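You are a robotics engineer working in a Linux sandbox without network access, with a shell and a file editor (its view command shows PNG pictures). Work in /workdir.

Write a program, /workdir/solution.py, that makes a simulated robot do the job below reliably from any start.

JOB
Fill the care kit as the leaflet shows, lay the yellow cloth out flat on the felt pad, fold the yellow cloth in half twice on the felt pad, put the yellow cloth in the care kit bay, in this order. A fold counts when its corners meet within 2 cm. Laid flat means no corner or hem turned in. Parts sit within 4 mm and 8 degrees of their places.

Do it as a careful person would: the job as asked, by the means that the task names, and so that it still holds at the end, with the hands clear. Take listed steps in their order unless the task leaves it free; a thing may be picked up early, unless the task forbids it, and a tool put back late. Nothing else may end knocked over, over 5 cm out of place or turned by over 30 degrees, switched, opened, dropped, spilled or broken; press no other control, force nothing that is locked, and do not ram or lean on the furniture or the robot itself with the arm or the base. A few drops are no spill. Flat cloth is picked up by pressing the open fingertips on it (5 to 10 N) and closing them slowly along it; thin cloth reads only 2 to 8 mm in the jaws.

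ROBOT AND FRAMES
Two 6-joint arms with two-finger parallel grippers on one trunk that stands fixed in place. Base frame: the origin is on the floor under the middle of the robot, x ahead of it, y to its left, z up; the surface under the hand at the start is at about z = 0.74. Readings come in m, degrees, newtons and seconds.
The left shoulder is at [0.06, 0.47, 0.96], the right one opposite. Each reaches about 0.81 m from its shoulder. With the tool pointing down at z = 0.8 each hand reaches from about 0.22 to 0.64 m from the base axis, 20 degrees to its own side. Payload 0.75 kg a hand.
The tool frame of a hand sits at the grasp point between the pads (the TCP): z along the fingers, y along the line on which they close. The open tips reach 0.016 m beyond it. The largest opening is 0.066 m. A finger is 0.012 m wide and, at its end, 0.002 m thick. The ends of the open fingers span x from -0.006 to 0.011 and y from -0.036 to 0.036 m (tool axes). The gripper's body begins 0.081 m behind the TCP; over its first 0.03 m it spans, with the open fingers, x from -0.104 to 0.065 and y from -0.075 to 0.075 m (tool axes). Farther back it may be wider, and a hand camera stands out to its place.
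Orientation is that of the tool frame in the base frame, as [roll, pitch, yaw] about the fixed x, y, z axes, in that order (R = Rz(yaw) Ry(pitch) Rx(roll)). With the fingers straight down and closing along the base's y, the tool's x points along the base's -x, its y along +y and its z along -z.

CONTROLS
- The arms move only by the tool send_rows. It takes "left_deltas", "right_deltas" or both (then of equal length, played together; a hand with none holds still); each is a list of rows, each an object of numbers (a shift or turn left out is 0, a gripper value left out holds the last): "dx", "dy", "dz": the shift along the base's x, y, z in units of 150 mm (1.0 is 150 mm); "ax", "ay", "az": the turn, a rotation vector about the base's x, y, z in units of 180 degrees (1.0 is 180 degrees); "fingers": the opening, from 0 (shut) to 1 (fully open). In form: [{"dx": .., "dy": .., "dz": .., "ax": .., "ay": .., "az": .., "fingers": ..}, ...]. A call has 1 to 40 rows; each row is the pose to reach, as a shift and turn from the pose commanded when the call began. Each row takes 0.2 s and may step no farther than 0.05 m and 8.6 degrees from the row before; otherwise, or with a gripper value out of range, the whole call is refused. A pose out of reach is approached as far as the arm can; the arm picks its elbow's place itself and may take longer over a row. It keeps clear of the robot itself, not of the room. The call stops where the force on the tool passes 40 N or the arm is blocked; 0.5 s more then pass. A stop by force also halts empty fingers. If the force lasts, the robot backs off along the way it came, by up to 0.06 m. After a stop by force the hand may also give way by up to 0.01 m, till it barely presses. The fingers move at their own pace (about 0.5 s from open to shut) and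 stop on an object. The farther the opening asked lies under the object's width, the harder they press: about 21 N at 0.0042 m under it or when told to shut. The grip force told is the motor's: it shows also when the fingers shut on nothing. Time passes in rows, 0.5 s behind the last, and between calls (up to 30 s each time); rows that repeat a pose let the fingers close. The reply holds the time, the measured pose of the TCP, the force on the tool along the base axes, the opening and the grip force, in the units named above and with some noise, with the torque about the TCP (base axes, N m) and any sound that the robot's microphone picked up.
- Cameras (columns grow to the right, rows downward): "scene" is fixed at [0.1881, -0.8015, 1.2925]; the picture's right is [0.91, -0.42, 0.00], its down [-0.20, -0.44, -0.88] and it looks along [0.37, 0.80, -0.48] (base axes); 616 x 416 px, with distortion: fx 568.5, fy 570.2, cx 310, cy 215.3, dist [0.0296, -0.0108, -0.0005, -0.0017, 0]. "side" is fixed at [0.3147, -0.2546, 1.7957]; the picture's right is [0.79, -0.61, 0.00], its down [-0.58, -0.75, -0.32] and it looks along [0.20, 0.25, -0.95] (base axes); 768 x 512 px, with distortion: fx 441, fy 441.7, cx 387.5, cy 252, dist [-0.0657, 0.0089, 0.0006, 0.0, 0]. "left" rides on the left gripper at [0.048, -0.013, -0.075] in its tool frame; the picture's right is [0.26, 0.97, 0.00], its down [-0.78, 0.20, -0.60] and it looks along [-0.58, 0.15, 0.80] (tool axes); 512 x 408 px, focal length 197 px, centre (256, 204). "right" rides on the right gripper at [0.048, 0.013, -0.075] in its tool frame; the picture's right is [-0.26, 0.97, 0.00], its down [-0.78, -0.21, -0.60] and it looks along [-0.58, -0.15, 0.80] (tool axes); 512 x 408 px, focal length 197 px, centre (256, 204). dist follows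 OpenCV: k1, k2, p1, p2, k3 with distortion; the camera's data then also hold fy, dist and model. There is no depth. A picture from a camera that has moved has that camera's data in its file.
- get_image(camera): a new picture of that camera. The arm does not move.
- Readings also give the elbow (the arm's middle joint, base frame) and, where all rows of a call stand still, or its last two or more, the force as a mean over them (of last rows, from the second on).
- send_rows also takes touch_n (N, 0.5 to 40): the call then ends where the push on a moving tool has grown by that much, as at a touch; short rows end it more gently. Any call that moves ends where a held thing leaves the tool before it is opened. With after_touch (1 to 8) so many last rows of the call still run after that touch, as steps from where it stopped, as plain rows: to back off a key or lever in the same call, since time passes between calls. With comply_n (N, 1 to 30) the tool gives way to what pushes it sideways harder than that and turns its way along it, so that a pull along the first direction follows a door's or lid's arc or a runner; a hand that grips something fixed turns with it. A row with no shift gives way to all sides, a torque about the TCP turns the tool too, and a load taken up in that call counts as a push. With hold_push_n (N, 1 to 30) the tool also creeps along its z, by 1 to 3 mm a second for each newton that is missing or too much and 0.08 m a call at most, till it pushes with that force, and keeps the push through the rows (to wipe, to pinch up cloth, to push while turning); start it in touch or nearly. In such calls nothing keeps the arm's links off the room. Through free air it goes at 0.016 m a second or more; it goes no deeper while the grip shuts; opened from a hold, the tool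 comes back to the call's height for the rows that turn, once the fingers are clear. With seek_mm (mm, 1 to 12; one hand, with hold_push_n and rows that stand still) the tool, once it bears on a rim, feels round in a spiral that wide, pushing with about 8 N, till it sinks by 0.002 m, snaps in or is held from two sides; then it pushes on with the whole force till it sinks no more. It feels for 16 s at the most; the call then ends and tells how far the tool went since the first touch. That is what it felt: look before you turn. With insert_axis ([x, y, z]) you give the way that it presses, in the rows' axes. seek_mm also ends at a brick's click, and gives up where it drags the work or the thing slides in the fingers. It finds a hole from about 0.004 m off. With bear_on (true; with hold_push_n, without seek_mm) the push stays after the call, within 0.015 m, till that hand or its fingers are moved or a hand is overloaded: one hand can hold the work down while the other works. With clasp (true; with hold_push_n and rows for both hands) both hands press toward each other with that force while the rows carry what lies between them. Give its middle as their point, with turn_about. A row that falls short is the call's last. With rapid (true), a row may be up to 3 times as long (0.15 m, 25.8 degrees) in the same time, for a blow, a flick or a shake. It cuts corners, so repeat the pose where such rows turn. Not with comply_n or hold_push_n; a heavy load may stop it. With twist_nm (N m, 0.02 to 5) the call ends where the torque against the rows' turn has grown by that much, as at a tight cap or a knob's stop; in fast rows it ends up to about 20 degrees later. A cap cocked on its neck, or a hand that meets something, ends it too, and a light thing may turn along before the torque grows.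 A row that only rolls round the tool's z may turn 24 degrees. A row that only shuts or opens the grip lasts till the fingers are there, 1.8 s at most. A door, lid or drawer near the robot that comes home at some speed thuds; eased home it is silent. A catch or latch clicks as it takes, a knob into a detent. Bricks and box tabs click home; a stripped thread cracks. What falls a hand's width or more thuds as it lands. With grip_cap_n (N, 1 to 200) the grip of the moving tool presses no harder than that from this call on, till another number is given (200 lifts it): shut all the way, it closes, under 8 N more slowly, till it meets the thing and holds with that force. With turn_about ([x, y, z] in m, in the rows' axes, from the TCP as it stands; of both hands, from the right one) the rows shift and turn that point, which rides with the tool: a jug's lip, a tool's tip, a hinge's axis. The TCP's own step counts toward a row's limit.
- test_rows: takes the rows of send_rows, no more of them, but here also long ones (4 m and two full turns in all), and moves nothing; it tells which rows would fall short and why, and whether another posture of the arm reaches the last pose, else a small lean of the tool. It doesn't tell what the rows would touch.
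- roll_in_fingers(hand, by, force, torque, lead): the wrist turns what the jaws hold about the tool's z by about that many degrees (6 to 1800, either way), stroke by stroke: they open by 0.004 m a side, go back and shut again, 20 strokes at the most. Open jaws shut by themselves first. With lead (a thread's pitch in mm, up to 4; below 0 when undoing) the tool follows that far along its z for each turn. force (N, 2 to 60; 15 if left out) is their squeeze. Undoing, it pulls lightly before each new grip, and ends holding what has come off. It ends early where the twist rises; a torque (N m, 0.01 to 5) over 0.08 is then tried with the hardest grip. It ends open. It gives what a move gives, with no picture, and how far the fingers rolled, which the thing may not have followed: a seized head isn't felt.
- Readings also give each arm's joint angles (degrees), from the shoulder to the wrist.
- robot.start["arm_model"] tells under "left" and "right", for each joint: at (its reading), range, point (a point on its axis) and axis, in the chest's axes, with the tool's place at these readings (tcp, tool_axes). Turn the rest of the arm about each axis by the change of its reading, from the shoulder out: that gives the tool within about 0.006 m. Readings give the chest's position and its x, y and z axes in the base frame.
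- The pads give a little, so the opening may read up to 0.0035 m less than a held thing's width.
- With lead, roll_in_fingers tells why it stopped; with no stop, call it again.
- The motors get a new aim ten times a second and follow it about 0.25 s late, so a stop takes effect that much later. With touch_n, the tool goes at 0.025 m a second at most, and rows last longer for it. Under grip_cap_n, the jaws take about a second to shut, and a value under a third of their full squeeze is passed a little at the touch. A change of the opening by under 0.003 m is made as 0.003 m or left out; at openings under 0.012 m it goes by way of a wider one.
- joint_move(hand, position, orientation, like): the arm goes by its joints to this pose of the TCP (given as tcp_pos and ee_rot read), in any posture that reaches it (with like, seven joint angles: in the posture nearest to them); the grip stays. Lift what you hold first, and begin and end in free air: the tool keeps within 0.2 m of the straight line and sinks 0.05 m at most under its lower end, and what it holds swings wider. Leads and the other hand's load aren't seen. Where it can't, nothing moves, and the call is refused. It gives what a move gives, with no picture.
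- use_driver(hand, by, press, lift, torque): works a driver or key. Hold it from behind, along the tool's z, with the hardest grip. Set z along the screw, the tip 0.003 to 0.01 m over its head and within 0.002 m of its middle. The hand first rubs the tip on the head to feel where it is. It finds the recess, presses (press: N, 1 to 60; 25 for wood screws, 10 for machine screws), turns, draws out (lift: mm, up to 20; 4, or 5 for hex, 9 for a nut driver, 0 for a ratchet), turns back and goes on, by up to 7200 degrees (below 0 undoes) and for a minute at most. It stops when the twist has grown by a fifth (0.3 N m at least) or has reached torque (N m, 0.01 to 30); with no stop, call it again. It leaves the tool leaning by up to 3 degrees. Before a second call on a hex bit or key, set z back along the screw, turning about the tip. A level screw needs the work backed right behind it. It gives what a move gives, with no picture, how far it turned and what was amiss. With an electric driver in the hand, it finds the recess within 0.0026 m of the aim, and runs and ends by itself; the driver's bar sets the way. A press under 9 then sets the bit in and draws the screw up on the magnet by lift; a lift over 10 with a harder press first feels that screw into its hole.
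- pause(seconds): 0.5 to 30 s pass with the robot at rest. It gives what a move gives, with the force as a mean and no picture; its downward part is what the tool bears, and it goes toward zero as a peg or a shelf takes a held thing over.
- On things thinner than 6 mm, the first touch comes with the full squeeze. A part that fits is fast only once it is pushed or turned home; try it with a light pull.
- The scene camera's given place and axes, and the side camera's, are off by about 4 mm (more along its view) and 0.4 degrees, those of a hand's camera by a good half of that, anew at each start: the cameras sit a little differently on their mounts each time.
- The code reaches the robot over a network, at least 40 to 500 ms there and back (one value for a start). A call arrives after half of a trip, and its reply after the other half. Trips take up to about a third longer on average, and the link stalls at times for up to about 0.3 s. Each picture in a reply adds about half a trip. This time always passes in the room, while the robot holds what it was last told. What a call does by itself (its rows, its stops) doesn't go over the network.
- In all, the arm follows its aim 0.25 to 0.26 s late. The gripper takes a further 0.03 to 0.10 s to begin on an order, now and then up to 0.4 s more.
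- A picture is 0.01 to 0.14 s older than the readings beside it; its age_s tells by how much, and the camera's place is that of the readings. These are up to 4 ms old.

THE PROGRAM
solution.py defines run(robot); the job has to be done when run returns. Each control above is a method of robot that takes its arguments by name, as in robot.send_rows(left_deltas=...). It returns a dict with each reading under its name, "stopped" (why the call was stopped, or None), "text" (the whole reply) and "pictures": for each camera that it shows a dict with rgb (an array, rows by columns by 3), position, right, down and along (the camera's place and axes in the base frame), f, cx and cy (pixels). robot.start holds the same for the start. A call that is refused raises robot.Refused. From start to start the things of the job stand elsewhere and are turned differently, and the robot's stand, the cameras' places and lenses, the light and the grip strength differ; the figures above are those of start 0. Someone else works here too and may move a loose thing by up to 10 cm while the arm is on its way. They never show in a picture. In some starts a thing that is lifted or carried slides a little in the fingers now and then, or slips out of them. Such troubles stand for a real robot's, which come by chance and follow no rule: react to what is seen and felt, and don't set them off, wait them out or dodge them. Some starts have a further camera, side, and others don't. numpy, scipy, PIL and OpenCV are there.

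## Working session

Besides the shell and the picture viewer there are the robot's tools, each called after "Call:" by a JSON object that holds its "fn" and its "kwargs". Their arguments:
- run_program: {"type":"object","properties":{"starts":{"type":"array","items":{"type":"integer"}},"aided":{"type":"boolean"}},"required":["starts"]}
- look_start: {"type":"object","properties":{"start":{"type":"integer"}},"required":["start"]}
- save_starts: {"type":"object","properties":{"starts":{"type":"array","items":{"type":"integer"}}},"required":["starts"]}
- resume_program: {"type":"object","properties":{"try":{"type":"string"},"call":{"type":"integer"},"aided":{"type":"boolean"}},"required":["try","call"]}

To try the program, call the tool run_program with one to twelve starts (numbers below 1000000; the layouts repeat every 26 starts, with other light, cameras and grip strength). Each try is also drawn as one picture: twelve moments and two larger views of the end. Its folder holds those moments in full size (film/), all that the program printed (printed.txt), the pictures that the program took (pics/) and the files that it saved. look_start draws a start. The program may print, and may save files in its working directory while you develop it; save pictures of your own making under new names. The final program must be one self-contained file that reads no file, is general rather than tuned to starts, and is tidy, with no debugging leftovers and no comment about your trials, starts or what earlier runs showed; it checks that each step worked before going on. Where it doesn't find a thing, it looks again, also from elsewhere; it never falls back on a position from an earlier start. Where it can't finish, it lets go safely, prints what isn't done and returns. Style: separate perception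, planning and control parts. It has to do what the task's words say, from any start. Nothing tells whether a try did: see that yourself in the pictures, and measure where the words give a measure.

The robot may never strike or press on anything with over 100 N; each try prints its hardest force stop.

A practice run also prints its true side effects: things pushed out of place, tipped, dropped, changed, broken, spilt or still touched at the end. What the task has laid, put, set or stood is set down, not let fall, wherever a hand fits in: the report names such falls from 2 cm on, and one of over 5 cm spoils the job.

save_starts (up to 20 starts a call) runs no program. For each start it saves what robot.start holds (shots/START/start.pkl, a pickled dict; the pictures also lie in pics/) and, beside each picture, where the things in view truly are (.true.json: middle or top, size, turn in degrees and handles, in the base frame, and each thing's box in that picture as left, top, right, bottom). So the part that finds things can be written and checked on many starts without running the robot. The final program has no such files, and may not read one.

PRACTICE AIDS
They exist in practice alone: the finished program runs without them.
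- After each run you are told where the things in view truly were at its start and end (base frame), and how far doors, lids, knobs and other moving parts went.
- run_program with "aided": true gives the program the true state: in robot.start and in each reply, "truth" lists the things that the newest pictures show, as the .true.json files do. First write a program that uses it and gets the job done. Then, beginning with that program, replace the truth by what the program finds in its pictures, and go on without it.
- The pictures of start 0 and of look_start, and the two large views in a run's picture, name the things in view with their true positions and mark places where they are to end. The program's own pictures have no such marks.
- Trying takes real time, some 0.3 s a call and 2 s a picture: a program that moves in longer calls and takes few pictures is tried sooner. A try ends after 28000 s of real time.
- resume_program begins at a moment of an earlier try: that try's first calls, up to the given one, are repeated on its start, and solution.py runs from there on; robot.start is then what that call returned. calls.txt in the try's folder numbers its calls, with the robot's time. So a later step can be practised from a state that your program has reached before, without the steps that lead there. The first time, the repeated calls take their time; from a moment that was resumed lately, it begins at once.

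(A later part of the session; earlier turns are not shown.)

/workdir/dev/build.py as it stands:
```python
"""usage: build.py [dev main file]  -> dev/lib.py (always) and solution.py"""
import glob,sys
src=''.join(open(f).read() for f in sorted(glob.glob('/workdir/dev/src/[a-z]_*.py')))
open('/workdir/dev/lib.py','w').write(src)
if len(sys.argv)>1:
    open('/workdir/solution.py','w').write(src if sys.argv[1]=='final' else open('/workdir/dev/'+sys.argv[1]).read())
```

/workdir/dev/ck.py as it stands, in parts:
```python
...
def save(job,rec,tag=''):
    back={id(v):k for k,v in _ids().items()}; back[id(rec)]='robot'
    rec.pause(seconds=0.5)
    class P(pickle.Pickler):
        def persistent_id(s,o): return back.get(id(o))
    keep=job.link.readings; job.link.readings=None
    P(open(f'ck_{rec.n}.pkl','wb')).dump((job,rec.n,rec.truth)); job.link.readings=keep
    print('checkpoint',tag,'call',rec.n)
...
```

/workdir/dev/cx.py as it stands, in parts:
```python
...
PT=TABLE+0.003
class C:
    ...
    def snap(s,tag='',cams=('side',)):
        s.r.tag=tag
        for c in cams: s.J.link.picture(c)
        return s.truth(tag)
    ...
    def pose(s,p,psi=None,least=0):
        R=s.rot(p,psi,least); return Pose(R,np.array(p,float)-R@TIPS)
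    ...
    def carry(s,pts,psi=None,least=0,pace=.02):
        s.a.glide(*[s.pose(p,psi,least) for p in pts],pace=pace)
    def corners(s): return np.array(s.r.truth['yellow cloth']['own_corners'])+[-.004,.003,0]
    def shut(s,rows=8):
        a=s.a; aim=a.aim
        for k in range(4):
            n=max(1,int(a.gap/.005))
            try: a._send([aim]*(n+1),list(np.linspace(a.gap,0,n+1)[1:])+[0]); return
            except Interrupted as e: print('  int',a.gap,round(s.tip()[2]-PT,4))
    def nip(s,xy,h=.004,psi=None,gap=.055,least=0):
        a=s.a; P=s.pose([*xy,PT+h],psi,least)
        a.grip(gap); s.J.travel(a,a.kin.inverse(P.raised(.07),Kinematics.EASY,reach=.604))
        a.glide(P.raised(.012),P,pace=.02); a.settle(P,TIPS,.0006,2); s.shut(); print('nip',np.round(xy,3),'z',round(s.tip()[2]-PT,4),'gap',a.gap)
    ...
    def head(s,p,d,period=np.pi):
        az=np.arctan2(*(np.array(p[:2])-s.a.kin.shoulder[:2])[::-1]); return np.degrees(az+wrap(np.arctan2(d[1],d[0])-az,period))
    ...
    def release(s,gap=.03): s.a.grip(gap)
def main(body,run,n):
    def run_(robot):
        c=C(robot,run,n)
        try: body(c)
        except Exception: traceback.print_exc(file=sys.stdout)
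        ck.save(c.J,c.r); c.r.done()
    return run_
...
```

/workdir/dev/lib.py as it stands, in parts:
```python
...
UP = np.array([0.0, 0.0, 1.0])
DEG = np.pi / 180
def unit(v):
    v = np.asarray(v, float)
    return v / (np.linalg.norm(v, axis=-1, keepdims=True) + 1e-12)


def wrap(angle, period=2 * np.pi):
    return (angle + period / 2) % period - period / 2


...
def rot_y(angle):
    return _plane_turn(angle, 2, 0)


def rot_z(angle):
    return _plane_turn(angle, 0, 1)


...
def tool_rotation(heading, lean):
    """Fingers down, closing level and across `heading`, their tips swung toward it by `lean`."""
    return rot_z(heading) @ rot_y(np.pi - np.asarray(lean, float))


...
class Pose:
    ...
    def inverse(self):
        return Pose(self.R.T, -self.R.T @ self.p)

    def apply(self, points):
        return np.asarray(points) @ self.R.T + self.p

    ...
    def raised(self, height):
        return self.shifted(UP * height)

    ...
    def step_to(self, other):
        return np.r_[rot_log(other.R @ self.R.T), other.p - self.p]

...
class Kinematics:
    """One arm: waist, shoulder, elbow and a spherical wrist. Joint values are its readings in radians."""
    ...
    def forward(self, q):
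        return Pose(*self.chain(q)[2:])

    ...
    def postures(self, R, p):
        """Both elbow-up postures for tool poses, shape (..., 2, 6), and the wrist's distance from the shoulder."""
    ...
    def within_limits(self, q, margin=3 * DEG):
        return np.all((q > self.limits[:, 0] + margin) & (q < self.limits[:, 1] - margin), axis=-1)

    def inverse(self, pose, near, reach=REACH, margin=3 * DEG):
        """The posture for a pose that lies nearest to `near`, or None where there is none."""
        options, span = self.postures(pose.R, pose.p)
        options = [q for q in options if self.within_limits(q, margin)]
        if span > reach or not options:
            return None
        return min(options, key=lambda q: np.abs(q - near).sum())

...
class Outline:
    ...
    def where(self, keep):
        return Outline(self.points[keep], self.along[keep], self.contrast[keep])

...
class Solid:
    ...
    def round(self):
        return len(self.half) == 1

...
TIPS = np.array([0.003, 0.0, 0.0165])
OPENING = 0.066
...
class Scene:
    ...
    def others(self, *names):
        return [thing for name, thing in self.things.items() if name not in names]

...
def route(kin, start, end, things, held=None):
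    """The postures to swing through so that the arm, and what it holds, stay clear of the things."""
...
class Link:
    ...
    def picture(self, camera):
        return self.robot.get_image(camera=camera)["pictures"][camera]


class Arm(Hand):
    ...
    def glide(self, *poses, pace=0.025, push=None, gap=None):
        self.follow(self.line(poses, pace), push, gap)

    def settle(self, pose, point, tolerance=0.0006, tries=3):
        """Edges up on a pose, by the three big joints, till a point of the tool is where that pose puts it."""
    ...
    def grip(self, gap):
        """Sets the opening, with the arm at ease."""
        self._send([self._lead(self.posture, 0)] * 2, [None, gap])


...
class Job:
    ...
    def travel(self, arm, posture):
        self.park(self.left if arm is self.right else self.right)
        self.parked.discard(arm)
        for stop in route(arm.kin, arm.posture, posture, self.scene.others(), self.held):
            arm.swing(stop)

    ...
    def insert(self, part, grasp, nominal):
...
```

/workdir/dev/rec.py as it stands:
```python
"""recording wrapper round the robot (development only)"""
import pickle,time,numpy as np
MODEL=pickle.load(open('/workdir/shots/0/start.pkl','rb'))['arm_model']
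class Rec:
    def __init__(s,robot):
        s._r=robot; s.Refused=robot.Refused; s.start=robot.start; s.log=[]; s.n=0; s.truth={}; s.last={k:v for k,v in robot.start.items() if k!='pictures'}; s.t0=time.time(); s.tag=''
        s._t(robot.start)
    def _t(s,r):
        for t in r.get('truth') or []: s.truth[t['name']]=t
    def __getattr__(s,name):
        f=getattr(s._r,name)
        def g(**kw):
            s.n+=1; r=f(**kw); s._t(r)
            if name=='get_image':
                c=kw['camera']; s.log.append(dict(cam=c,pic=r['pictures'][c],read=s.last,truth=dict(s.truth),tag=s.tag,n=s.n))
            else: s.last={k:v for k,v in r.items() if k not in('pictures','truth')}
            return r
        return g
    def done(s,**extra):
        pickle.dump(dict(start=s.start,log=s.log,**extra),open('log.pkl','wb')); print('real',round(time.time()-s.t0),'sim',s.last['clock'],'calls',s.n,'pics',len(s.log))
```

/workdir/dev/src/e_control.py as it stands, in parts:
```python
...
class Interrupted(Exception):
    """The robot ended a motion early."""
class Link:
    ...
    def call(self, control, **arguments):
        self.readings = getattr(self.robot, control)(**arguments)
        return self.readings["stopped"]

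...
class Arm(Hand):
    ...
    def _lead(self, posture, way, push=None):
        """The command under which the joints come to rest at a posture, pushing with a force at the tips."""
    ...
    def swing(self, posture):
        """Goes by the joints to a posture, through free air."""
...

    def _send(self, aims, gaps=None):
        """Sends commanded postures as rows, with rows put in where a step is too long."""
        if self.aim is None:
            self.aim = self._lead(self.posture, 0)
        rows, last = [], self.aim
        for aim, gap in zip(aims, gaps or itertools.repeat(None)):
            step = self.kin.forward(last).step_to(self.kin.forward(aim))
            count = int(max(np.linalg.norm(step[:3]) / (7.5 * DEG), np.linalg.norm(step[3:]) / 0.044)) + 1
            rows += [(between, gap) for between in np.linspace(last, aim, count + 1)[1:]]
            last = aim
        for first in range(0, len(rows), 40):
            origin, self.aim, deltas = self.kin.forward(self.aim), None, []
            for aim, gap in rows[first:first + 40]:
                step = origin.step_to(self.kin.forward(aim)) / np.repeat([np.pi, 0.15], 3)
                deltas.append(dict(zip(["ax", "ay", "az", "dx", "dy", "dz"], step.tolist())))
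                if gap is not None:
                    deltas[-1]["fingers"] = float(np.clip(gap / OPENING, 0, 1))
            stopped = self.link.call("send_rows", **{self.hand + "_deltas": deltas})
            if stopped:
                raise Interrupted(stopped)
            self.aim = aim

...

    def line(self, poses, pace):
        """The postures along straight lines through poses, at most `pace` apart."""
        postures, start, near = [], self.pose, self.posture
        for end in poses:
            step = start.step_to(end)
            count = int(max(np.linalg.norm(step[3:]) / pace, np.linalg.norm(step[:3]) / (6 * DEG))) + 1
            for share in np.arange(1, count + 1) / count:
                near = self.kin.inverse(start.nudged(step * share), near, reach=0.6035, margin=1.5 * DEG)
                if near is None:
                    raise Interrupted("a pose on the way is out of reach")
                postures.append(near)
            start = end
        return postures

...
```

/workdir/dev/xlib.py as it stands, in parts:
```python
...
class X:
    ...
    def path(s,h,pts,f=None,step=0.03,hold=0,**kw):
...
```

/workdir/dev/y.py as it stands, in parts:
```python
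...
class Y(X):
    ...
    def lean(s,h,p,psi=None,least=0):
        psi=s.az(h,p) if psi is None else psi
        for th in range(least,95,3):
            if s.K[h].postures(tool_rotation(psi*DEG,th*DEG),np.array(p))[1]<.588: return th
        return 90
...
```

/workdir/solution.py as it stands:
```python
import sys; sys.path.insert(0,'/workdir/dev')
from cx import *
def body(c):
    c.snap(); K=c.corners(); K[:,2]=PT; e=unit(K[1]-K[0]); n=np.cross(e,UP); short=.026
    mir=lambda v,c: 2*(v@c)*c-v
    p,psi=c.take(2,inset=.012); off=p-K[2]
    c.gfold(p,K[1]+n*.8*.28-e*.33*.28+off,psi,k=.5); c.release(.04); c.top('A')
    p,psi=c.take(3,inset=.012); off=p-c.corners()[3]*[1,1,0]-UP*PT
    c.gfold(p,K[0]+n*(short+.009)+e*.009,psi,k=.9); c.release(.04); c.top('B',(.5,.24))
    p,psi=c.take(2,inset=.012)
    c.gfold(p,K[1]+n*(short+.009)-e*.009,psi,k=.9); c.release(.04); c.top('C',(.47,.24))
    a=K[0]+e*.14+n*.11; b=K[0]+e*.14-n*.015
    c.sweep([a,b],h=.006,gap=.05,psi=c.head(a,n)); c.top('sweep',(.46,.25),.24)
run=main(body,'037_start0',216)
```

View /workdir/view/a.png

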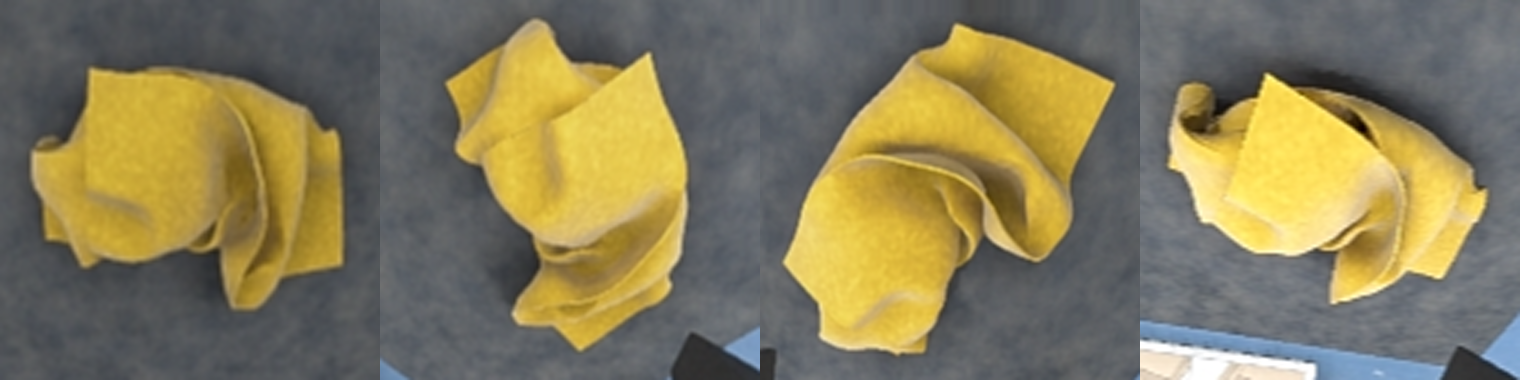

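```bash
cd /workdir/dev; python - <<'EOF'
s=open('src/e_control.py').read()
a=s.index("    def _send(self, aims, gaps=None):"); b=s.index("    def line(self, poses, pace):")
s=s[:a]+'''    def _send(self, aims, gaps=None):
        perform({self: aims}, gaps)

    def script(self, postures, push=None):
        """The commands that pass through postures. Each moving joint is led by its friction, and eased at the end."""
        aims, resting = [], self.posture
        for posture in postures:
            moving = np.abs(posture - resting) > self.NEGLIGIBLE
            aims.append(self._lead(posture, np.sign(posture - resting) * moving, push))
            resting = np.where(moving, posture, resting)
        return aims + [aims[-1]] + ([self._lead(resting, 0)] if push is None else [])

    def follow(self, postures, push=None, gap=None):
        aims = self.script(postures, push)
        self._send(aims, [gap] * len(aims))

'''+s[b:]
s+='''

def perform(scripts, gaps=None, rapid=False):
    """Sends each arm its commanded postures as rows, in step, with rows put in where a step is too long."""
    arms, longest = list(scripts), np.array([7.5 * DEG, 0.044]) * (3 if rapid else 1)
    origins = [arm._lead(arm.posture, 0) if arm.aim is None else arm.aim for arm in arms]
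    rows, last = [], origins
    for aims, gap in zip(zip(*scripts.values()), gaps or itertools.repeat(None)):
        steps = np.array([arm.kin.forward(a).step_to(arm.kin.forward(b)) for arm, a, b in zip(arms, last, aims)])
        count = int((np.linalg.norm(steps.reshape(-1, 2, 3), axis=2) / longest).max()) + 1
        rows += [(between, gap) for between in np.linspace(last, aims, count + 1)[1:]]
        last = aims
    for first in range(0, len(rows), 40):
        batch, deltas = rows[first:first + 40], {}
        for i, arm in enumerate(arms):
            arm.aim, origin = None, arm.kin.forward(origins[i])
            deltas[arm.hand + "_deltas"] = [as_row(origin.step_to(arm.kin.forward(aims[i])), gap) for aims, gap in batch]
        stopped = arms[0].link.call("send_rows", **deltas, **({"rapid": True} if rapid else {}))
        if stopped:
            raise Interrupted(stopped)
        origins = batch[-1][0]
        for arm, aim in zip(arms, origins):
            arm.aim = aim


def as_row(step, gap):
    row = dict(zip(["ax", "ay", "az", "dx", "dy", "dz"], (step / np.repeat([np.pi, 0.15], 3)).tolist()))
    return row if gap is None else row | {"fingers": float(np.clip(gap / OPENING, 0, 1))}
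'''
open('src/e_control.py','w').write(s)
EOF
cat >> cx.py <<'EOF'
def reaching(kin,tip,turn=0.,least=0.,reach=.592):
    tip=np.array(tip,float); d=tip-kin.shoulder; leans=np.arange(least,115,.5)*DEG
    R=tool_rotation(np.arctan2(d[1],d[0])+turn*DEG,leans); span=kin.postures(R,tip-R@TIPS)[1]
    i=np.argmax(span<reach) if span.min()<reach else np.argmin(span)
    if span[i]>.603: print('no reach',tip,span[i])
    return Pose(R[i],tip-R[i]@TIPS)
def _turn(s,a):
    y=a.pose.R[:,1]; d=a.pose.apply(TIPS)-a.kin.shoulder; return wrap(np.arctan2(-y[0],y[1])-np.arctan2(d[1],d[0]))/DEG
def _lean(s,a): return np.arccos(-a.pose.R[2,2])/DEG
C.turn=_turn; C.lean=_lean
def _both(s,ways,pace=.025,rapid=False):
    """ways: list of (left(x,y,z,turn,least), right(...)[,rows])"""
    arms=[s.J.left,s.J.right]; last=np.array([[*a.pose.apply(TIPS),s.turn(a),s.lean(a)] for a in arms]); rows=[]
    for w in ways:
        t=np.array(w[:2],float); n=w[2] if len(w)>2 else int(max(np.linalg.norm((t-last)[:,:3],axis=1).max()/pace,np.abs(t-last)[:,3:].max()/6))+1
        rows+=list(np.linspace(last,t,n+1)[1:]); last=t
    sc={}
    for i,a in enumerate(arms):
        q=a.posture; qs=[]
        for r in rows: q=a.kin.inverse(reaching(a.kin,r[i,:3],*r[i,3:]),q,reach=.6045); qs.append(q)
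        sc[a]=a.script(qs)
    perform(sc,rapid=rapid)
C.both=_both
C.tips=lambda s:[a.pose.apply(TIPS) for a in s.J.arms]
def _travel(self,arm,posture):
    self.parked.discard(arm)
    for stop in route(arm.kin,arm.posture,posture,self.scene.others(),self.held): arm.swing(stop)
def _use(s,h): s.a=getattr(s.J,h)
C.use=_use
def _open2(s,gap=.04): perform({a:[a._lead(a.posture,0)]*2 for a in s.J.arms},[None,gap])
C.open2=_open2
def solo(on):
    if not hasattr(Job,'t0'): Job.t0=Job.travel
    Job.travel=Job.t0 if on else _travel
EOF
cat > m_c1.py <<'EOF'
import sys; sys.path.insert(0,'/workdir/dev')
from cx import *
def body(c):
    c.snap(); K=c.corners(); H=np.array([.395,.12,PT])
    n=unit([.8,-.3,0]); p=K[2]+n*.014
    c.nip(p[:2],h=.016,psi=c.head(p,n),gap=.05)
    c.carry([p+UP*.05,H+[.05,.04,.05],H+UP*.012],psi=c.head(p,n)); c.carry([H+[-.01,-.01,.006]],psi=c.head(p,n)+30); c.release(.04); c.top('handed',(.48,.22))
run=main(body,'024_start0',46)
EOF
python build.py m_c1.py
```

```text
(no output)
```

Call:
{"fn": "resume_program", "kwargs": {"try": "024_start0", "call": 46, "aided": true}}

```text
start 0: the program ran to its end; ended at 93 s after 15 calls; force stops 0; side effects: none; picture: runs/048_start0/film.png
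truly, at the start (base frame, m): care kit tray middle [0.501, -0.112, 0.753], turned -95.0 degrees; small oil bottle middle [0.746, -0.207, 0.783], turned -114.0 degrees; beeswax tin middle [0.707, -0.355, 0.752], turned -89.0 degrees; round wax dauber middle [0.672, -0.287, 0.776], turned -94.0 degrees; cork rubbing block middle [0.628, -0.389, 0.756], turned -110.0 degrees; cream filler stick middle [0.456, -0.35, 0.774], turned -77.0 degrees; orange filler stick middle [0.485, -0.291, 0.774], turned -77.0 degrees; red filler stick middle [0.496, -0.34, 0.774], turned -77.0 degrees; black filler stick middle [0.444, -0.301, 0.774], turned -77.0 degrees; yellow cloth middle [0.54, 0.24, 0.763], its own corners [[0.505, 0.229, 0.744], [0.56, 0.159, 0.744], [0.48, 0.21, 0.769], [0.612, 0.332, 0.748]], 20% lying open; felt pad top [0.555, 0.215, 0.743], turned -90.0 degrees; care kit bay top [0.448, -0.107, 0.746], turned -95.0 degrees; wax stick block middle [0.47, -0.32, 0.749], turned -77.0 degrees
truly, at the end (base frame, m): care kit tray middle [0.501, -0.112, 0.753], turned -95.0 degrees; small oil bottle middle [0.746, -0.207, 0.783], turned -114.0 degrees; beeswax tin middle [0.707, -0.355, 0.752], turned -89.0 degrees; round wax dauber middle [0.672, -0.287, 0.776], turned -94.0 degrees; cork rubbing block middle [0.628, -0.389, 0.756], turned -110.0 degrees; cream filler stick middle [0.456, -0.35, 0.774], turned -77.0 degrees; orange filler stick middle [0.485, -0.291, 0.774], turned -77.0 degrees; red filler stick middle [0.496, -0.34, 0.774], turned -77.0 degrees; black filler stick middle [0.444, -0.301, 0.774], turned -77.0 degrees; yellow cloth middle [0.492, 0.201, 0.76], its own corners [[0.509, 0.23, 0.744], [0.543, 0.143, 0.744], [0.402, 0.112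, 0.744], [0.554, 0.294, 0.744]], 26% lying open; felt pad top [0.555, 0.215, 0.743], turned -90.0 degrees; care kit bay top [0.448, -0.107, 0.746], turned -95.0 degrees; wax stick block middle [0.47, -0.32, 0.749], turned -77.0 degrees
 [[505, 229, 744], [560, 159, 744], [480, 210, 769], [612, 332, 748]] top 0.796 open 0.2
nip [0.489 0.208] z 0.0162 gap 0.0016
handed [[509, 230, 744], [543, 143, 744], [402, 112, 744], [554, 294, 744]] top 0.797 open 0.26
checkpoint  call 61
real 64 sim 92.6 calls 61 pics 2
```

```bash
cd /workdir/dev; python sl.py last left,side 4 420
```

```text
/workdir/runs/048_start0/log.pkl 2
```

View /workdir/view/a.png

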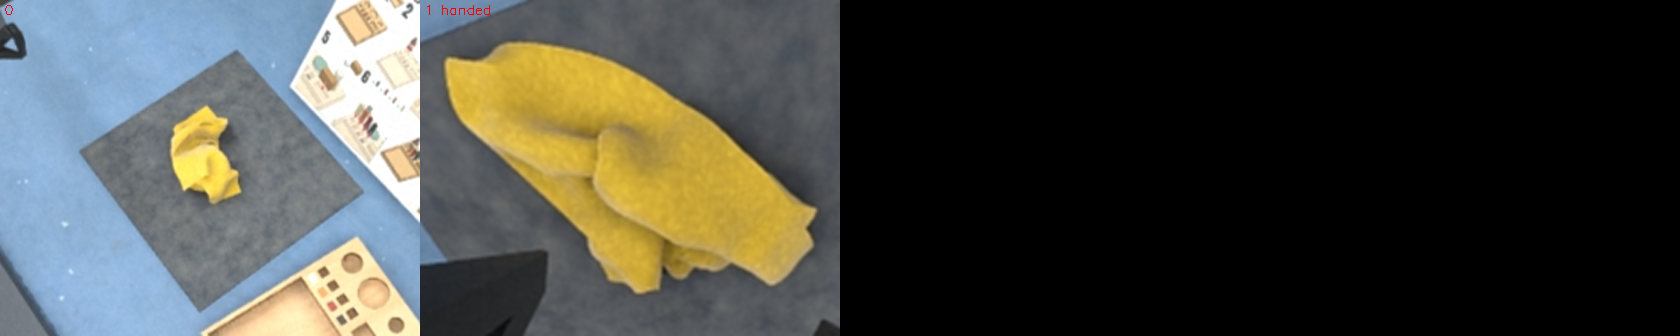

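```bash
cd /workdir/dev; cat >> cx.py <<'EOF'
def _grab(s,hand,p,turn=0,gap=.044,push=4):
    """pinch on the felt; turn is from the arm's own azimuth"""
    s.use(hand); a=s.a; P=reaching(a.kin,[*p[:2],PT],turn,0,.588)
    a.grip(gap); s.J.travel(a,a.kin.inverse(P.raised(.07),Kinematics.EASY,reach=.604))
    a.glide(P.raised(.015),P.raised(.003),pace=.02); a.settle(P.raised(.003),TIPS,.0015,1); a.glide(P,pace=.01,push=-UP*push); z0=s.tip()[2]; s.shut()
    print('grab',hand,((s.tip()-[*p[:2],PT])*1000).round(1),'z0',round((z0-PT)*1000,1),'lean',round(s.lean(a)),'gap',a.gap); s.use('left')
C.grab=_grab
def _tturn(s,hand,p,n,period=np.pi):
    d=np.array(p)-getattr(s.J,hand).kin.shoulder; return wrap(np.arctan2(n[1],n[0])-np.arctan2(d[1],d[0]),period)/DEG
C.tturn=_tturn
def _one(s,hand,ways,pace=.025):
    a=getattr(s.J,hand); last=np.array([*a.pose.apply(TIPS),s.turn(a),s.lean(a)]); rows=[]
    for w in ways:
        t=np.array(w,float); n=int(max(np.linalg.norm((t-last)[:3])/pace,np.abs(t-last)[3:].max()/6))+1; rows+=list(np.linspace(last,t,n+1)[1:]); last=t
    q=a.posture; qs=[]
    for r in rows: q=a.kin.inverse(reaching(a.kin,r[:3],*r[3:]),q,reach=.6045); qs.append(q)
    a.follow(qs)
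C.one=_one
def _rightaway(s):
    a=s.J.right; t=a.pose.apply(TIPS); s.one('right',[[*(t+UP*.015),s.turn(a),s.lean(a)],[*(t+[-.02,-.03,.07]),s.turn(a),s.lean(a)],[.33,-.12,.92,0,20]],.04)
C.rightaway=_rightaway
EOF
cat > m_c1.py <<'EOF'
import sys; sys.path.insert(0,'/workdir/dev')
from cx import *
def body(c):
    solo(False); c.snap(); K=c.corners(); H=np.array([.395,.10,PT]); u=unit([1,1,0])
    n=unit([-.6,-.8,0]); p=K[3]+n*.014
    c.grab('left',p,c.tturn('left',p,n)); t0=c.turn(c.a)
    tH=c.tturn('left',H,u); print(t0,tH); T=H+u*.44
    c.one('left',[[*p[:2],PT+.05,t0,0],[*T[:2],PT+.42,tH,40]],.04); c.r.pause(seconds=1); c.snap('hang',('scene',))
    c.one('left',[[*T[:2],PT+.385,tH,40],[*(H+u*.07)[:2],PT+.03,tH,0],[*H[:2],PT+.008,tH,0]],.03); c.release(.04); c.top('kite',(.5,.22),.33)
    K=c.corners(); ax=unit((K[1]-K[3])*[1,1,0]); p=K[3]+ax*.012
    P=K[1]-ax*.06+np.cross(UP,ax)*.035
    c.grab('right',p,c.tturn('right',p,ax)); c.grab('left',P,c.tturn('left',P,ax),gap=.05)
    l,r=c.tips(); D=np.linalg.norm(l-r); tl=c.turn(c.J.left); tr=c.turn(c.J.right); print(D,tl,tr)
    def W(x,z,y=.06,tl=-30,tr=20,ll=0): return ([x,y+D,PT+z,tl,ll],[x,y,PT+z,tr,0])
    c.both([([*l[:2],PT+.04,tl,0],[*r[:2],PT+.04,tr,0]),W(.5,.28,ll=30)],.03); c.r.pause(seconds=1); c.snap('hang2',('scene','side'))
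    c.both([W(.62,.28,ll=30),W(.62,.22,ll=30),W(.42,.03),W(.37,.012)],.03); print(c.J.left.gap,c.J.right.gap)
    c.open2(); c.rightaway(); c.top('tri',(.48,.22),.33)
run=main(body,'024_start0',46)
EOF
python build.py m_c1.py
```

```text
(no output)
```

Call:
{"fn": "resume_program", "kwargs": {"try": "024_start0", "call": 46, "aided": true}}

```text
start 0: the program ran to its end; ended at 71 s after 7 calls; force stops 0; side effects: ck cloth is still touched; picture: runs/049_start0/film.png
truly, at the start (base frame, m): care kit tray middle [0.501, -0.112, 0.753], turned -95.0 degrees; small oil bottle middle [0.746, -0.207, 0.783], turned -114.0 degrees; beeswax tin middle [0.707, -0.355, 0.752], turned -89.0 degrees; round wax dauber middle [0.672, -0.287, 0.776], turned -94.0 degrees; cork rubbing block middle [0.628, -0.389, 0.756], turned -110.0 degrees; cream filler stick middle [0.456, -0.35, 0.774], turned -77.0 degrees; orange filler stick middle [0.485, -0.291, 0.774], turned -77.0 degrees; red filler stick middle [0.496, -0.34, 0.774], turned -77.0 degrees; black filler stick middle [0.444, -0.301, 0.774], turned -77.0 degrees; yellow cloth middle [0.54, 0.24, 0.763], its own corners [[0.505, 0.229, 0.744], [0.56, 0.159, 0.744], [0.48, 0.21, 0.769], [0.612, 0.332, 0.748]], 20% lying open; felt pad top [0.555, 0.215, 0.743], turned -90.0 degrees; care kit bay top [0.448, -0.107, 0.746], turned -95.0 degrees; wax stick block middle [0.47, -0.32, 0.749], turned -77.0 degrees
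truly, at the end (base frame, m): care kit tray middle [0.501, -0.112, 0.753], turned -95.0 degrees; small oil bottle middle [0.746, -0.207, 0.783], turned -114.0 degrees; beeswax tin middle [0.707, -0.355, 0.752], turned -89.0 degrees; round wax dauber middle [0.672, -0.287, 0.776], turned -94.0 degrees; cork rubbing block middle [0.628, -0.389, 0.756], turned -110.0 degrees; cream filler stick middle [0.456, -0.35, 0.774], turned -77.0 degrees; orange filler stick middle [0.485, -0.291, 0.774], turned -77.0 degrees; red filler stick middle [0.496, -0.34, 0.774], turned -77.0 degrees; black filler stick middle [0.444, -0.301, 0.774], turned -77.0 degrees; yellow cloth middle [0.541, 0.24, 0.763], its own corners [[0.505, 0.229, 0.744], [0.56, 0.159, 0.744], [0.479, 0.214, 0.769], [0.611, 0.328, 0.744]], 20% lying open; felt pad top [0.555, 0.215, 0.743], turned -90.0 degrees; care kit bay top [0.448, -0.107, 0.746], turned -95.0 degrees; wax stick block middle [0.47, -0.32, 0.749], turned -77.0 degrees; leaflet middle [0.859, 0.066, 0.873], turned -88.0 degrees
 [[505, 229, 744], [560, 159, 744], [480, 210, 769], [612, 332, 748]] top 0.796 open 0.2
grab left [ 2.2 -0.9 -0.6] z0 -0.6 lean 0 gap 0.002
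68.29028715672777 -87.16637053097357
no reach [0.6979326  0.40440952 1.13453846] 0.6269806115074082
no reach [0.70202979 0.40776825 1.14876923] 0.6528060547150776
no reach [0.70612698 0.41112698 1.163     ] 0.678987081418239
Traceback (most recent call last):
  File "/workdir/dev/cx.py", line 97, in run_
    try: body(c)
         ~~~~^^^
  File "solution.py", line 8, in body
    c.one('left',[[*p[:2],PT+.05,t0,0],[*T[:2],PT+.42,tH,40]],.04); c.r.pause(seconds=1); c.snap('hang',('scene',))
    ~~~~~^^^^^^^^^^^^^^^^^^^^^^^^^^^^^^^^^^^^^^^^^^^^^^^^^^^^^^^^^
  File "/workdir/dev/cx.py", line 161, in _one
    a.follow(qs)
    ~~~~~~~~^^^^
  File "/workdir/dev/lib.py", line 1315, in follow
    aims = self.script(postures, push)
  File "/workdir/dev/lib.py", line 1309, in script
    moving = np.abs(posture - resting) > self.NEGLIGIBLE
                    ~~~~~~~~^~~~~~~~~
TypeError: unsupported operand type(s) for -: 'NoneType' and 'float'
checkpoint  call 53
real 17 sim 70.9 calls 53 pics 1
```

```bash
cd /workdir/dev; python sl.py last left,scene 4 400
```

```text
Traceback (most recent call last):
  File "/workdir/dev/sl.py", line 22, in <module>
    save('a',sheet(ims[a:b],cols)); print(d,len(ims))
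             ~~~~~^^^^^^^^^^^^^^^
  File "/workdir/dev/common.py", line 12, in sheet
    h=max(i.shape[0] for i in ims); w=max(i.shape[1] for i in ims)
ValueError: max() iterable argument is empty
```

View /workdir/view/a.png

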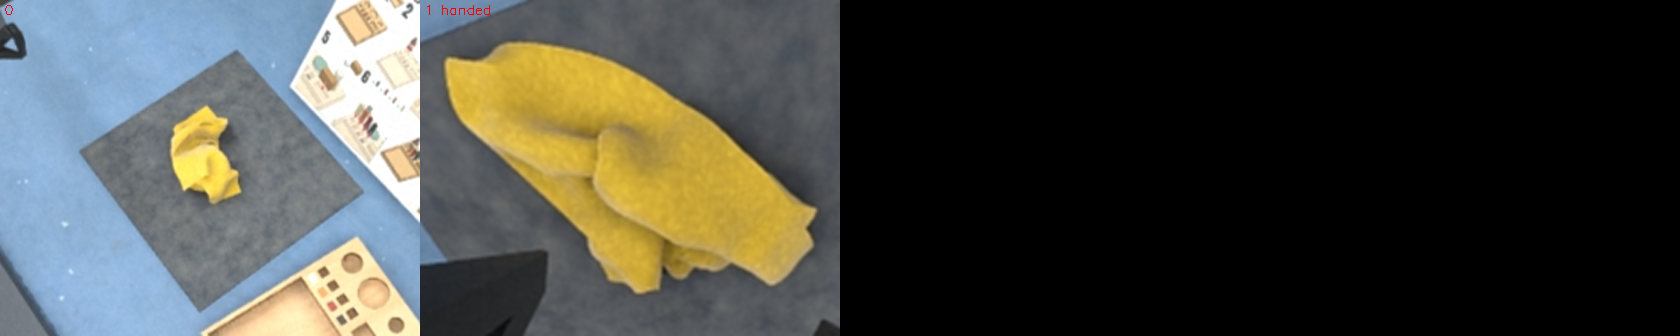

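```bash
cd /workdir/dev; python - <<'EOF'
s=open('cx.py').read()
a=s.index("def reaching("); b=s.index("def _turn(s,a)")
s=s[:a]+'''def reaching(kin,tip,turn=0.,lean=0.,out=0.,reach=.592):
    tip=np.array(tip,float); d=tip-kin.shoulder; az=np.arctan2(d[1],d[0]); outs=np.arange(out,125,.5)*DEG
    R=rot_z(az)@rot_y(-outs)@tool_rotation(turn*DEG,lean*DEG); span=kin.postures(R,tip-R@TIPS)[1]
    i=np.argmax(span<reach) if span.min()<reach else np.argmin(span)
    if span[i]>.603: print('no reach',tip,span[i])
    return Pose(R[i],tip-R[i]@TIPS)
def stance(kin,tip,inward,backs=(0,1),things=()):
    """turn, lean, back for a pinch"""
    tip=np.array(tip,float); d=tip-kin.shoulder; az=np.arctan2(d[1],d[0]); h=np.arctan2(inward[1],inward[0])
    w=np.array(list(itertools.product(range(-60,61,5),range(-40,56,2),backs)),float); turn=wrap(h+w[:,0]*DEG+w[:,2]*np.pi-az)
    R=tool_rotation(az+turn,w[:,1]*DEG); q,span=kin.postures(R,tip-R@TIPS); ok=kin.within_limits(q[:,0],8*DEG)&(span<.596)
    cost=np.where(ok,(w[:,0]/15)**2+(w[:,1]/25)**2+w[:,2]*1.5+(np.maximum(0,span-.58)/.012)**2,np.inf); i=np.argmin(cost)
    assert np.isfinite(cost[i]); return turn[i]/DEG,w[i,1],int(w[i,2])
'''+s[b:]
s=s.replace("last=np.array([[*a.pose.apply(TIPS),s.turn(a),s.lean(a)] for a in arms])","last=np.array([[*a.pose.apply(TIPS),*a.st] for a in arms])")
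s=s.replace("        sc[a]=a.script(qs)\n","        sc[a]=a.script(qs); a.st=last[i,3:]\n")
s=s.replace("last=np.array([*a.pose.apply(TIPS),s.turn(a),s.lean(a)]); rows=[]","last=np.array([*a.pose.apply(TIPS),*a.st]); rows=[]")
s=s.replace("    a.follow(qs)\nC.one","    a.st=last[3:]; a.follow(qs)\nC.one")
a=s.index("def _grab("); b=s.index("C.grab=_grab")
s=s[:a]+'''def _grab(s,hand,p,inward,gap=.044,push=4,backs=(0,1),h=None):
    s.use(hand); a=s.a; p=np.r_[p[:2],PT+(h or 0)]; turn,lean,a.back=stance(a.kin,p,inward,backs); a.st=np.array([turn,lean,0]); P=reaching(a.kin,p,turn,lean,0,.6)
    a.grip(gap); s.J.travel(a,a.kin.inverse(P.raised(.07),Kinematics.EASY,reach=.604))
    if h is None: a.glide(P.raised(.015),P.raised(.003),pace=.02); a.settle(P.raised(.003),TIPS,.0015,1); a.glide(P,pace=.01,push=-UP*push)
    else: a.glide(P.raised(.012),P,pace=.02); a.settle(P,TIPS,.001,2)
    z0=s.tip()[2]; s.shut()
    print('grab',hand,((s.tip()-p)*1000).round(1),'z0',round((z0-PT)*1000,1),'turn',round(turn),'lean',lean,'back',a.back,'gap',a.gap); s.use('left')
def _at(s,hand,p,inward,out=0):
    a=getattr(s.J,hand); turn,lean,_=stance(a.kin,p,inward,(a.back,)); return [*p,turn,lean,out]
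def _air(s,hand,p,inward,out=0):
    a=getattr(s.J,hand); d=np.array(p)-a.kin.shoulder; return [*p,np.clip(wrap(np.arctan2(inward[1],inward[0])+a.back*np.pi-np.arctan2(d[1],d[0]))/DEG,-150,150),0,out]
def _up(s,hand,h): a=getattr(s.J,hand); return [*(a.pose.apply(TIPS)+UP*h),*a.st]
C.at=_at; C.air=_air; C.up=_up
'''+s[b:]
a=s.index("def _rightaway("); b=s.index("C.rightaway")
s=s[:a]+'''def _rightaway(s):
    a=s.J.right; t=a.pose.apply(TIPS); s.one('right',[s.up('right',.015),[*(t+[-.02,-.03,.07]),*a.st],[.33,-.12,.92,0,20,0]],.04)
'''+s[b:]
open('cx.py','w').write(s)
EOF
cat > m_c1.py <<'EOF'
import sys; sys.path.insert(0,'/workdir/dev')
from cx import *
def body(c):
    solo(False); c.snap(); K=c.corners(); H=np.array([.395,.10,PT]); u=unit([1,1,0])
    n=unit([-.6,-.8,0]); p=K[3]+n*.014
    c.grab('left',p,n); T=H+u*.44
    c.one('left',[c.up('left',.05),c.air('left',T+UP*.42,u,40)],.04); c.r.pause(seconds=1); c.snap('hang',('scene',))
    c.one('left',[c.air('left',T+UP*.385,u,40),c.air('left',H+u*.07+UP*.03,u),c.at('left',H+UP*.008,u)],.03); c.release(.04); c.top('kite',(.5,.22),.33); ck.save(c.J,c.r)
    K=c.corners(); ax=unit((K[1]-K[3])*[1,1,0]); p=K[3]+ax*.012
    P=K[1]-ax*.06+np.cross(UP,ax)*.035
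    c.grab('right',p,ax); c.grab('left',P,-ax,gap=.05)
    l,r=c.tips(); D=np.linalg.norm(l-r)
    def W(x,z,y=.06): return (c.air('left',[x,y+D,PT+z],[.5,-1]),c.air('right',[x,y,PT+z],[.5,1]))
    c.both([(c.up('left',.04),c.up('right',.04)),W(.5,.28)],.03); c.r.pause(seconds=1); c.snap('hang2',('scene','side'))
    c.both([W(.62,.28),W(.62,.22),W(.42,.03),W(.37,.012)],.03); print(c.J.left.gap,c.J.right.gap)
    c.open2(); c.rightaway(); c.top('tri',(.48,.22),.33)
run=main(body,'024_start0',46)
EOF
python build.py m_c1.py
```

```text
(no output)
```

Call:
{"fn": "resume_program", "kwargs": {"try": "024_start0", "call": 46, "aided": true}}

```text
start 0: the program ran to its end; ended at 144 s after 40 calls; force stops 0; side effects: none; picture: runs/050_start0/film.png
truly, at the start (base frame, m): care kit tray middle [0.501, -0.112, 0.753], turned -95.0 degrees; small oil bottle middle [0.746, -0.207, 0.783], turned -114.0 degrees; beeswax tin middle [0.707, -0.355, 0.752], turned -89.0 degrees; round wax dauber middle [0.672, -0.287, 0.776], turned -94.0 degrees; cork rubbing block middle [0.628, -0.389, 0.756], turned -110.0 degrees; cream filler stick middle [0.456, -0.35, 0.774], turned -77.0 degrees; orange filler stick middle [0.485, -0.291, 0.774], turned -77.0 degrees; red filler stick middle [0.496, -0.34, 0.774], turned -77.0 degrees; black filler stick middle [0.444, -0.301, 0.774], turned -77.0 degrees; yellow cloth middle [0.54, 0.24, 0.763], its own corners [[0.505, 0.229, 0.744], [0.56, 0.159, 0.744], [0.48, 0.21, 0.769], [0.612, 0.332, 0.748]], 20% lying open; felt pad top [0.555, 0.215, 0.743], turned -90.0 degrees; care kit bay top [0.448, -0.107, 0.746], turned -95.0 degrees; wax stick block middle [0.47, -0.32, 0.749], turned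 -77.0 degrees
truly, at the end (base frame, m): care kit tray middle [0.501, -0.112, 0.753], turned -95.0 degrees; small oil bottle middle [0.746, -0.207, 0.783], turned -114.0 degrees; beeswax tin middle [0.707, -0.355, 0.752], turned -89.0 degrees; round wax dauber middle [0.672, -0.287, 0.776], turned -94.0 degrees; cork rubbing block middle [0.628, -0.389, 0.756], turned -110.0 degrees; cream filler stick middle [0.456, -0.35, 0.774], turned -77.0 degrees; orange filler stick middle [0.485, -0.291, 0.774], turned -77.0 degrees; red filler stick middle [0.496, -0.34, 0.774], turned -77.0 degrees; black filler stick middle [0.444, -0.301, 0.774], turned -77.0 degrees; yellow cloth middle [0.412, 0.229, 0.753], its own corners [[0.531, 0.247, 0.748], [0.399, 0.398, 0.744], [0.473, 0.286, 0.744], [0.37, 0.045, 0.745]], 43% lying open; felt pad top [0.555, 0.215, 0.743], turned -90.0 degrees; care kit bay top [0.448, -0.107, 0.746], turned -95.0 degrees; wax stick block middle [0.47, -0.32, 0.749], turned -77.0 degrees
 [[505, 229, 744], [560, 159, 744], [480, 210, 769], [612, 332, 748]] top 0.796 open 0.2
grab left [ 2.1 -0.2 -0.8] z0 -0.5 turn -112 lean 0.0 back 0 gap 0.0024
hang [[735, 443, 933], [730, 338, 830], [694, 444, 941], [702, 400, 1157]] top 1.177 open 0.16
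kite [[527, 309, 766], [667, 320, 744], [546, 302, 749], [395, 91, 745]] top 0.773 open 0.41
checkpoint  call 62
grab right [-1.8  4.4  2.3] z0 2.5 turn -14 lean 28.0 back 0 gap 0.005
grab left [ 0.2 -1.5  0.3] z0 0.0 turn -123 lean 0.0 back 0 gap 0.0016
hang2 [[497, 235, 869], [495, 394, 1012], [496, 276, 925], [502, 48, 1022]] top 1.047 open 0.25
0.0016 0.0022
tri [[531, 247, 748], [399, 398, 744], [473, 286, 744], [370, 45, 745]] top 0.783 open 0.43
checkpoint  call 86
real 199 sim 143.8 calls 86 pics 6
```

```bash
cd /workdir/dev; python sl.py last left,scene 4 400
```

```text
/workdir/runs/050_start0/log.pkl 4
```

View /workdir/view/a.png

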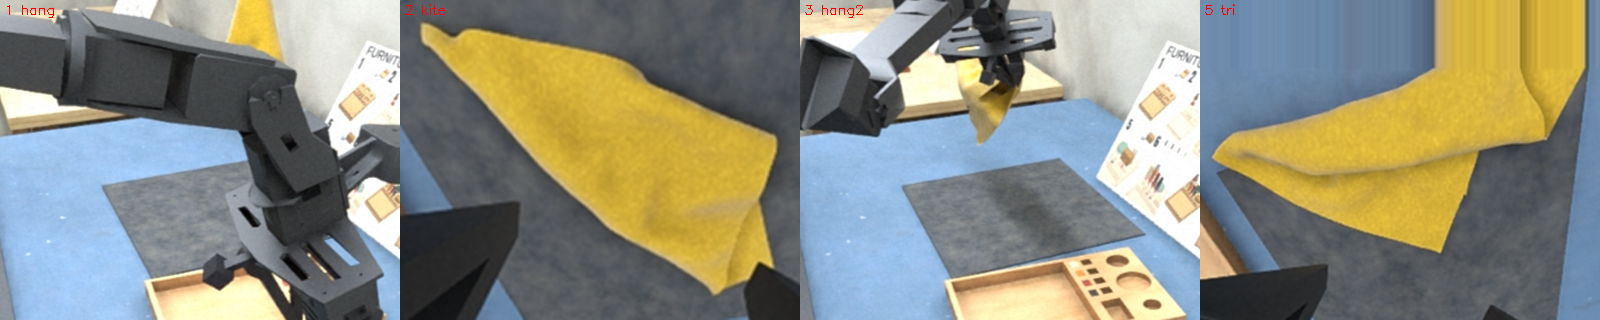

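```bash
cd /workdir/dev; cat > m_c1.py <<'EOF'
import sys; sys.path.insert(0,'/workdir/dev')
from cx import *
def body(c):
    solo(False); c.snap(); K=c.corners()
    n0=unit([-1,-.45,0]); n3=unit([.25,1,0])
    c.grab('right',K[3]+n3*.012,n3); c.grab('left',K[0]+n0*.012,n0)
    D=.26
    def W(x,z,y=.05,f=c.air): return (f('left',[x,y+D,PT+z],[1,-1]),f('right',[x,y,PT+z],[1,1]))
    c.both([(c.up('left',.04),c.up('right',.04)),W(.5,.33)],.03); c.r.pause(seconds=1); c.snap('hang',('scene','side'))
    c.both([W(.68,.31,.02)],.03); c.r.pause(seconds=1); c.snap('far',('scene',))
    c.both([W(.675,.275,.025),W(.44,.035,.065),W(.40,.01,.07,c.at)],.03); print(c.J.left.gap,c.J.right.gap)
    c.open2(); c.rightaway(); c.top('flat',(.5,.2),.36)
run=main(body,'050_start0',86)
EOF
python build.py m_c1.py
```

```text
(no output)
```

Call:
{"fn": "resume_program", "kwargs": {"try": "050_start0", "call": 86, "aided": true}}

```text
start 0: the program ran to its end; ended at 196 s after 27 calls; force stops 0; side effects: none; picture: runs/051_start0/film.png
truly, at the start (base frame, m): care kit tray middle [0.501, -0.112, 0.753], turned -95.0 degrees; small oil bottle middle [0.746, -0.207, 0.783], turned -114.0 degrees; beeswax tin middle [0.707, -0.355, 0.752], turned -89.0 degrees; round wax dauber middle [0.672, -0.287, 0.776], turned -94.0 degrees; cork rubbing block middle [0.628, -0.389, 0.756], turned -110.0 degrees; cream filler stick middle [0.456, -0.35, 0.774], turned -77.0 degrees; orange filler stick middle [0.485, -0.291, 0.774], turned -77.0 degrees; red filler stick middle [0.496, -0.34, 0.774], turned -77.0 degrees; black filler stick middle [0.444, -0.301, 0.774], turned -77.0 degrees; yellow cloth middle [0.54, 0.24, 0.763], its own corners [[0.505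, 0.229, 0.744], [0.56, 0.159, 0.744], [0.48, 0.21, 0.769], [0.612, 0.332, 0.748]], 20% lying open; felt pad top [0.555, 0.215, 0.743], turned -90.0 degrees; care kit bay top [0.448, -0.107, 0.746], turned -95.0 degrees; wax stick block middle [0.47, -0.32, 0.749], turned -77.0 degrees
truly, at the end (base frame, m): care kit tray middle [0.501, -0.112, 0.753], turned -95.0 degrees; small oil bottle middle [0.746, -0.207, 0.783], turned -114.0 degrees; beeswax tin middle [0.707, -0.355, 0.752], turned -89.0 degrees; round wax dauber middle [0.672, -0.287, 0.776], turned -94.0 degrees; cork rubbing block middle [0.628, -0.389, 0.756], turned -110.0 degrees; cream filler stick middle [0.456, -0.35, 0.774], turned -77.0 degrees; orange filler stick middle [0.485, -0.291, 0.774], turned -77.0 degrees; red filler stick middle [0.496, -0.34, 0.774], turned -77.0 degrees; black filler stick middle [0.444, -0.301, 0.774], turned -77.0 degrees; yellow cloth middle [0.485, 0.169, 0.745], its own corners [[0.419, 0.325, 0.753], [0.639, 0.278, 0.744], [0.589, 0.004, 0.742], [0.379, 0.092, 0.772]], 87% lying open; felt pad top [0.555, 0.215, 0.743], turned -90.0 degrees; care kit bay top [0.448, -0.107, 0.746], turned -95.0 degrees; wax stick block middle [0.47, -0.32, 0.749], turned -77.0 degrees
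 [[531, 247, 748], [399, 398, 744], [473, 286, 744], [370, 45, 745]] top 0.783 open 0.43
grab right [ 6.1 -0.8  0.7] z0 0.7 turn 16 lean 12.0 back 0 gap 0.0018
grab left [ 0.8 -1.  -0.7] z0 -0.8 turn -130 lean 0.0 back 0 gap 0.0056
hang [[505, 294, 1085], [511, 284, 824], [488, 13, 846], [490, 45, 1075]] top 1.094 open 0.13
far [[677, 266, 1065], [683, 257, 808], [693, -14, 831], [669, 21, 1053]] top 1.075 open 0.13
0.0008 0.0016
flat [[419, 325, 753], [639, 278, 744], [589, 4, 742], [379, 92, 772]] top 0.777 open 0.87
checkpoint  call 113
real 71 sim 195.9 calls 113 pics 5
```

```bash
cd /workdir/dev; python sl.py last left,scene 4 400
```

```text
/workdir/runs/051_start0/log.pkl 3
```

View /workdir/view/a.png

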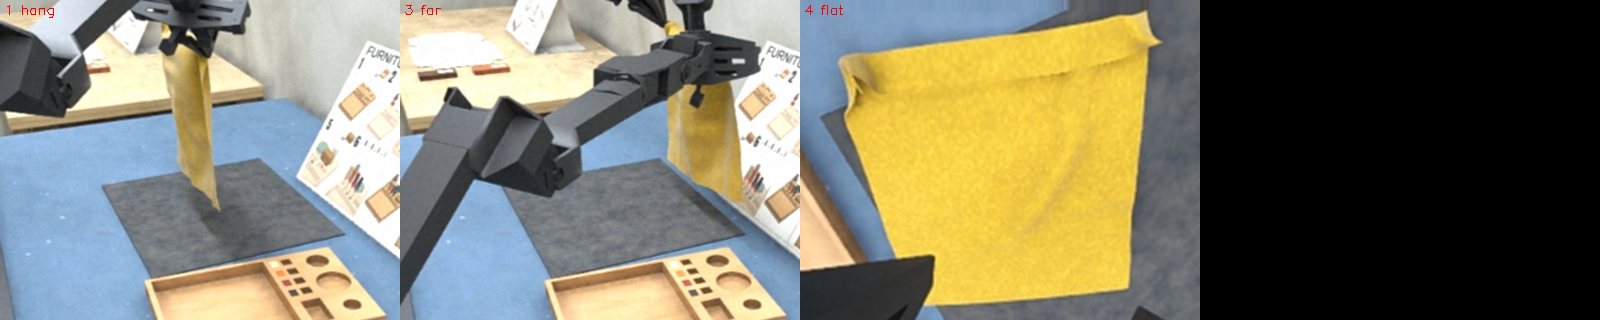

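```bash
cd /workdir/dev; cat >> cx.py <<'EOF'
def _near(s):
    s.J.link.picture('side'); K=s.corners(); o=np.argsort(K[:,0])[:2]; r,l=o[np.argsort(K[o,1])]; K[:,2]=PT; return K,r,l
def _grab2(s,K,r,l,inset=.012):
    e=unit(K[l]-K[r]); n=np.cross(e,UP); a=unit(n+e); b=unit(n-e)
    s.grab('right',K[r]+a*inset,a); s.grab('left',K[l]+b*inset,b)
def _W(s,x,z,y,f=None,D=.262,yaw=0):
    f=f or s.air; R=rot_z(yaw*DEG); p=np.array([x,y,PT+z]); return (f('left',p+R@[0,D,0],R@[1,-1,0]),f('right',p,R@[1,1,0]))
C.near=_near; C.grab2=_grab2; C.W=_W
EOF
cat > m_c1.py <<'EOF'
import sys; sys.path.insert(0,'/workdir/dev')
from cx import *
def body(c):
    solo(False); W=c.W; K,r,l=c.near(); K[r]=[.372,.07,PT]; K[l]=[.40,.325,PT]; c.grab2(K,r,l,.015)
    c.both([(c.up('left',.04),c.up('right',.04)),W(.39,.31,.06,D=.24)],.03); c.r.pause(seconds=1); c.snap('hang')
    c.both([W(.39,.26,.06,D=.24),W(.55,.10,.06,D=.24),W(.60,.03,.05,D=.24)],.03); c.open2(); c.rightaway(); c.top('out',(.48,.2),.33)
    K,r,l=c.near(); c.grab2(K,r,l)
    c.both([(c.up('left',.04),c.up('right',.04)),W(.69,.31,.045)],.03); c.r.pause(seconds=1); c.snap('far')
    c.both([W(.69,.27,.045),W(.45,.03,.065),W(.41,.006,.07,c.at)],.03); print(c.J.left.gap,c.J.right.gap)
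    c.open2(); c.rightaway(); c.top('flat',(.5,.2),.36); ck.save(c.J,c.r)
    K,r,l=c.near(); c.grab2(K,r,l)
    c.both([(c.up('left',.04),c.up('right',.04)),W(.39,.30,.07)],.03); c.r.pause(seconds=1); c.snap('hang')
    c.both([W(.39,.27,.07),W(.55,.11,.07),W(.53,.125,.07),W(.44,.04,.07)],.025); c.snap('over',('left','right')); K=c.corners(); o=[i for i in range(4) if i not in(r,l)]; br,bl=sorted(o,key=lambda i:K[i,1]); K[:,2]=PT
    c.both([(c.at('left',K[bl]+[.009,-.009,.008],[1,-1]),c.at('right',K[br]+[.009,.009,.008],[1,1]))],.015)
    c.open2(); c.rightaway(); c.top('fold',(.45,.2),.28)
run=main(body,'051_start0',113)
EOF
python build.py m_c1.py
```

```text
(no output)
```

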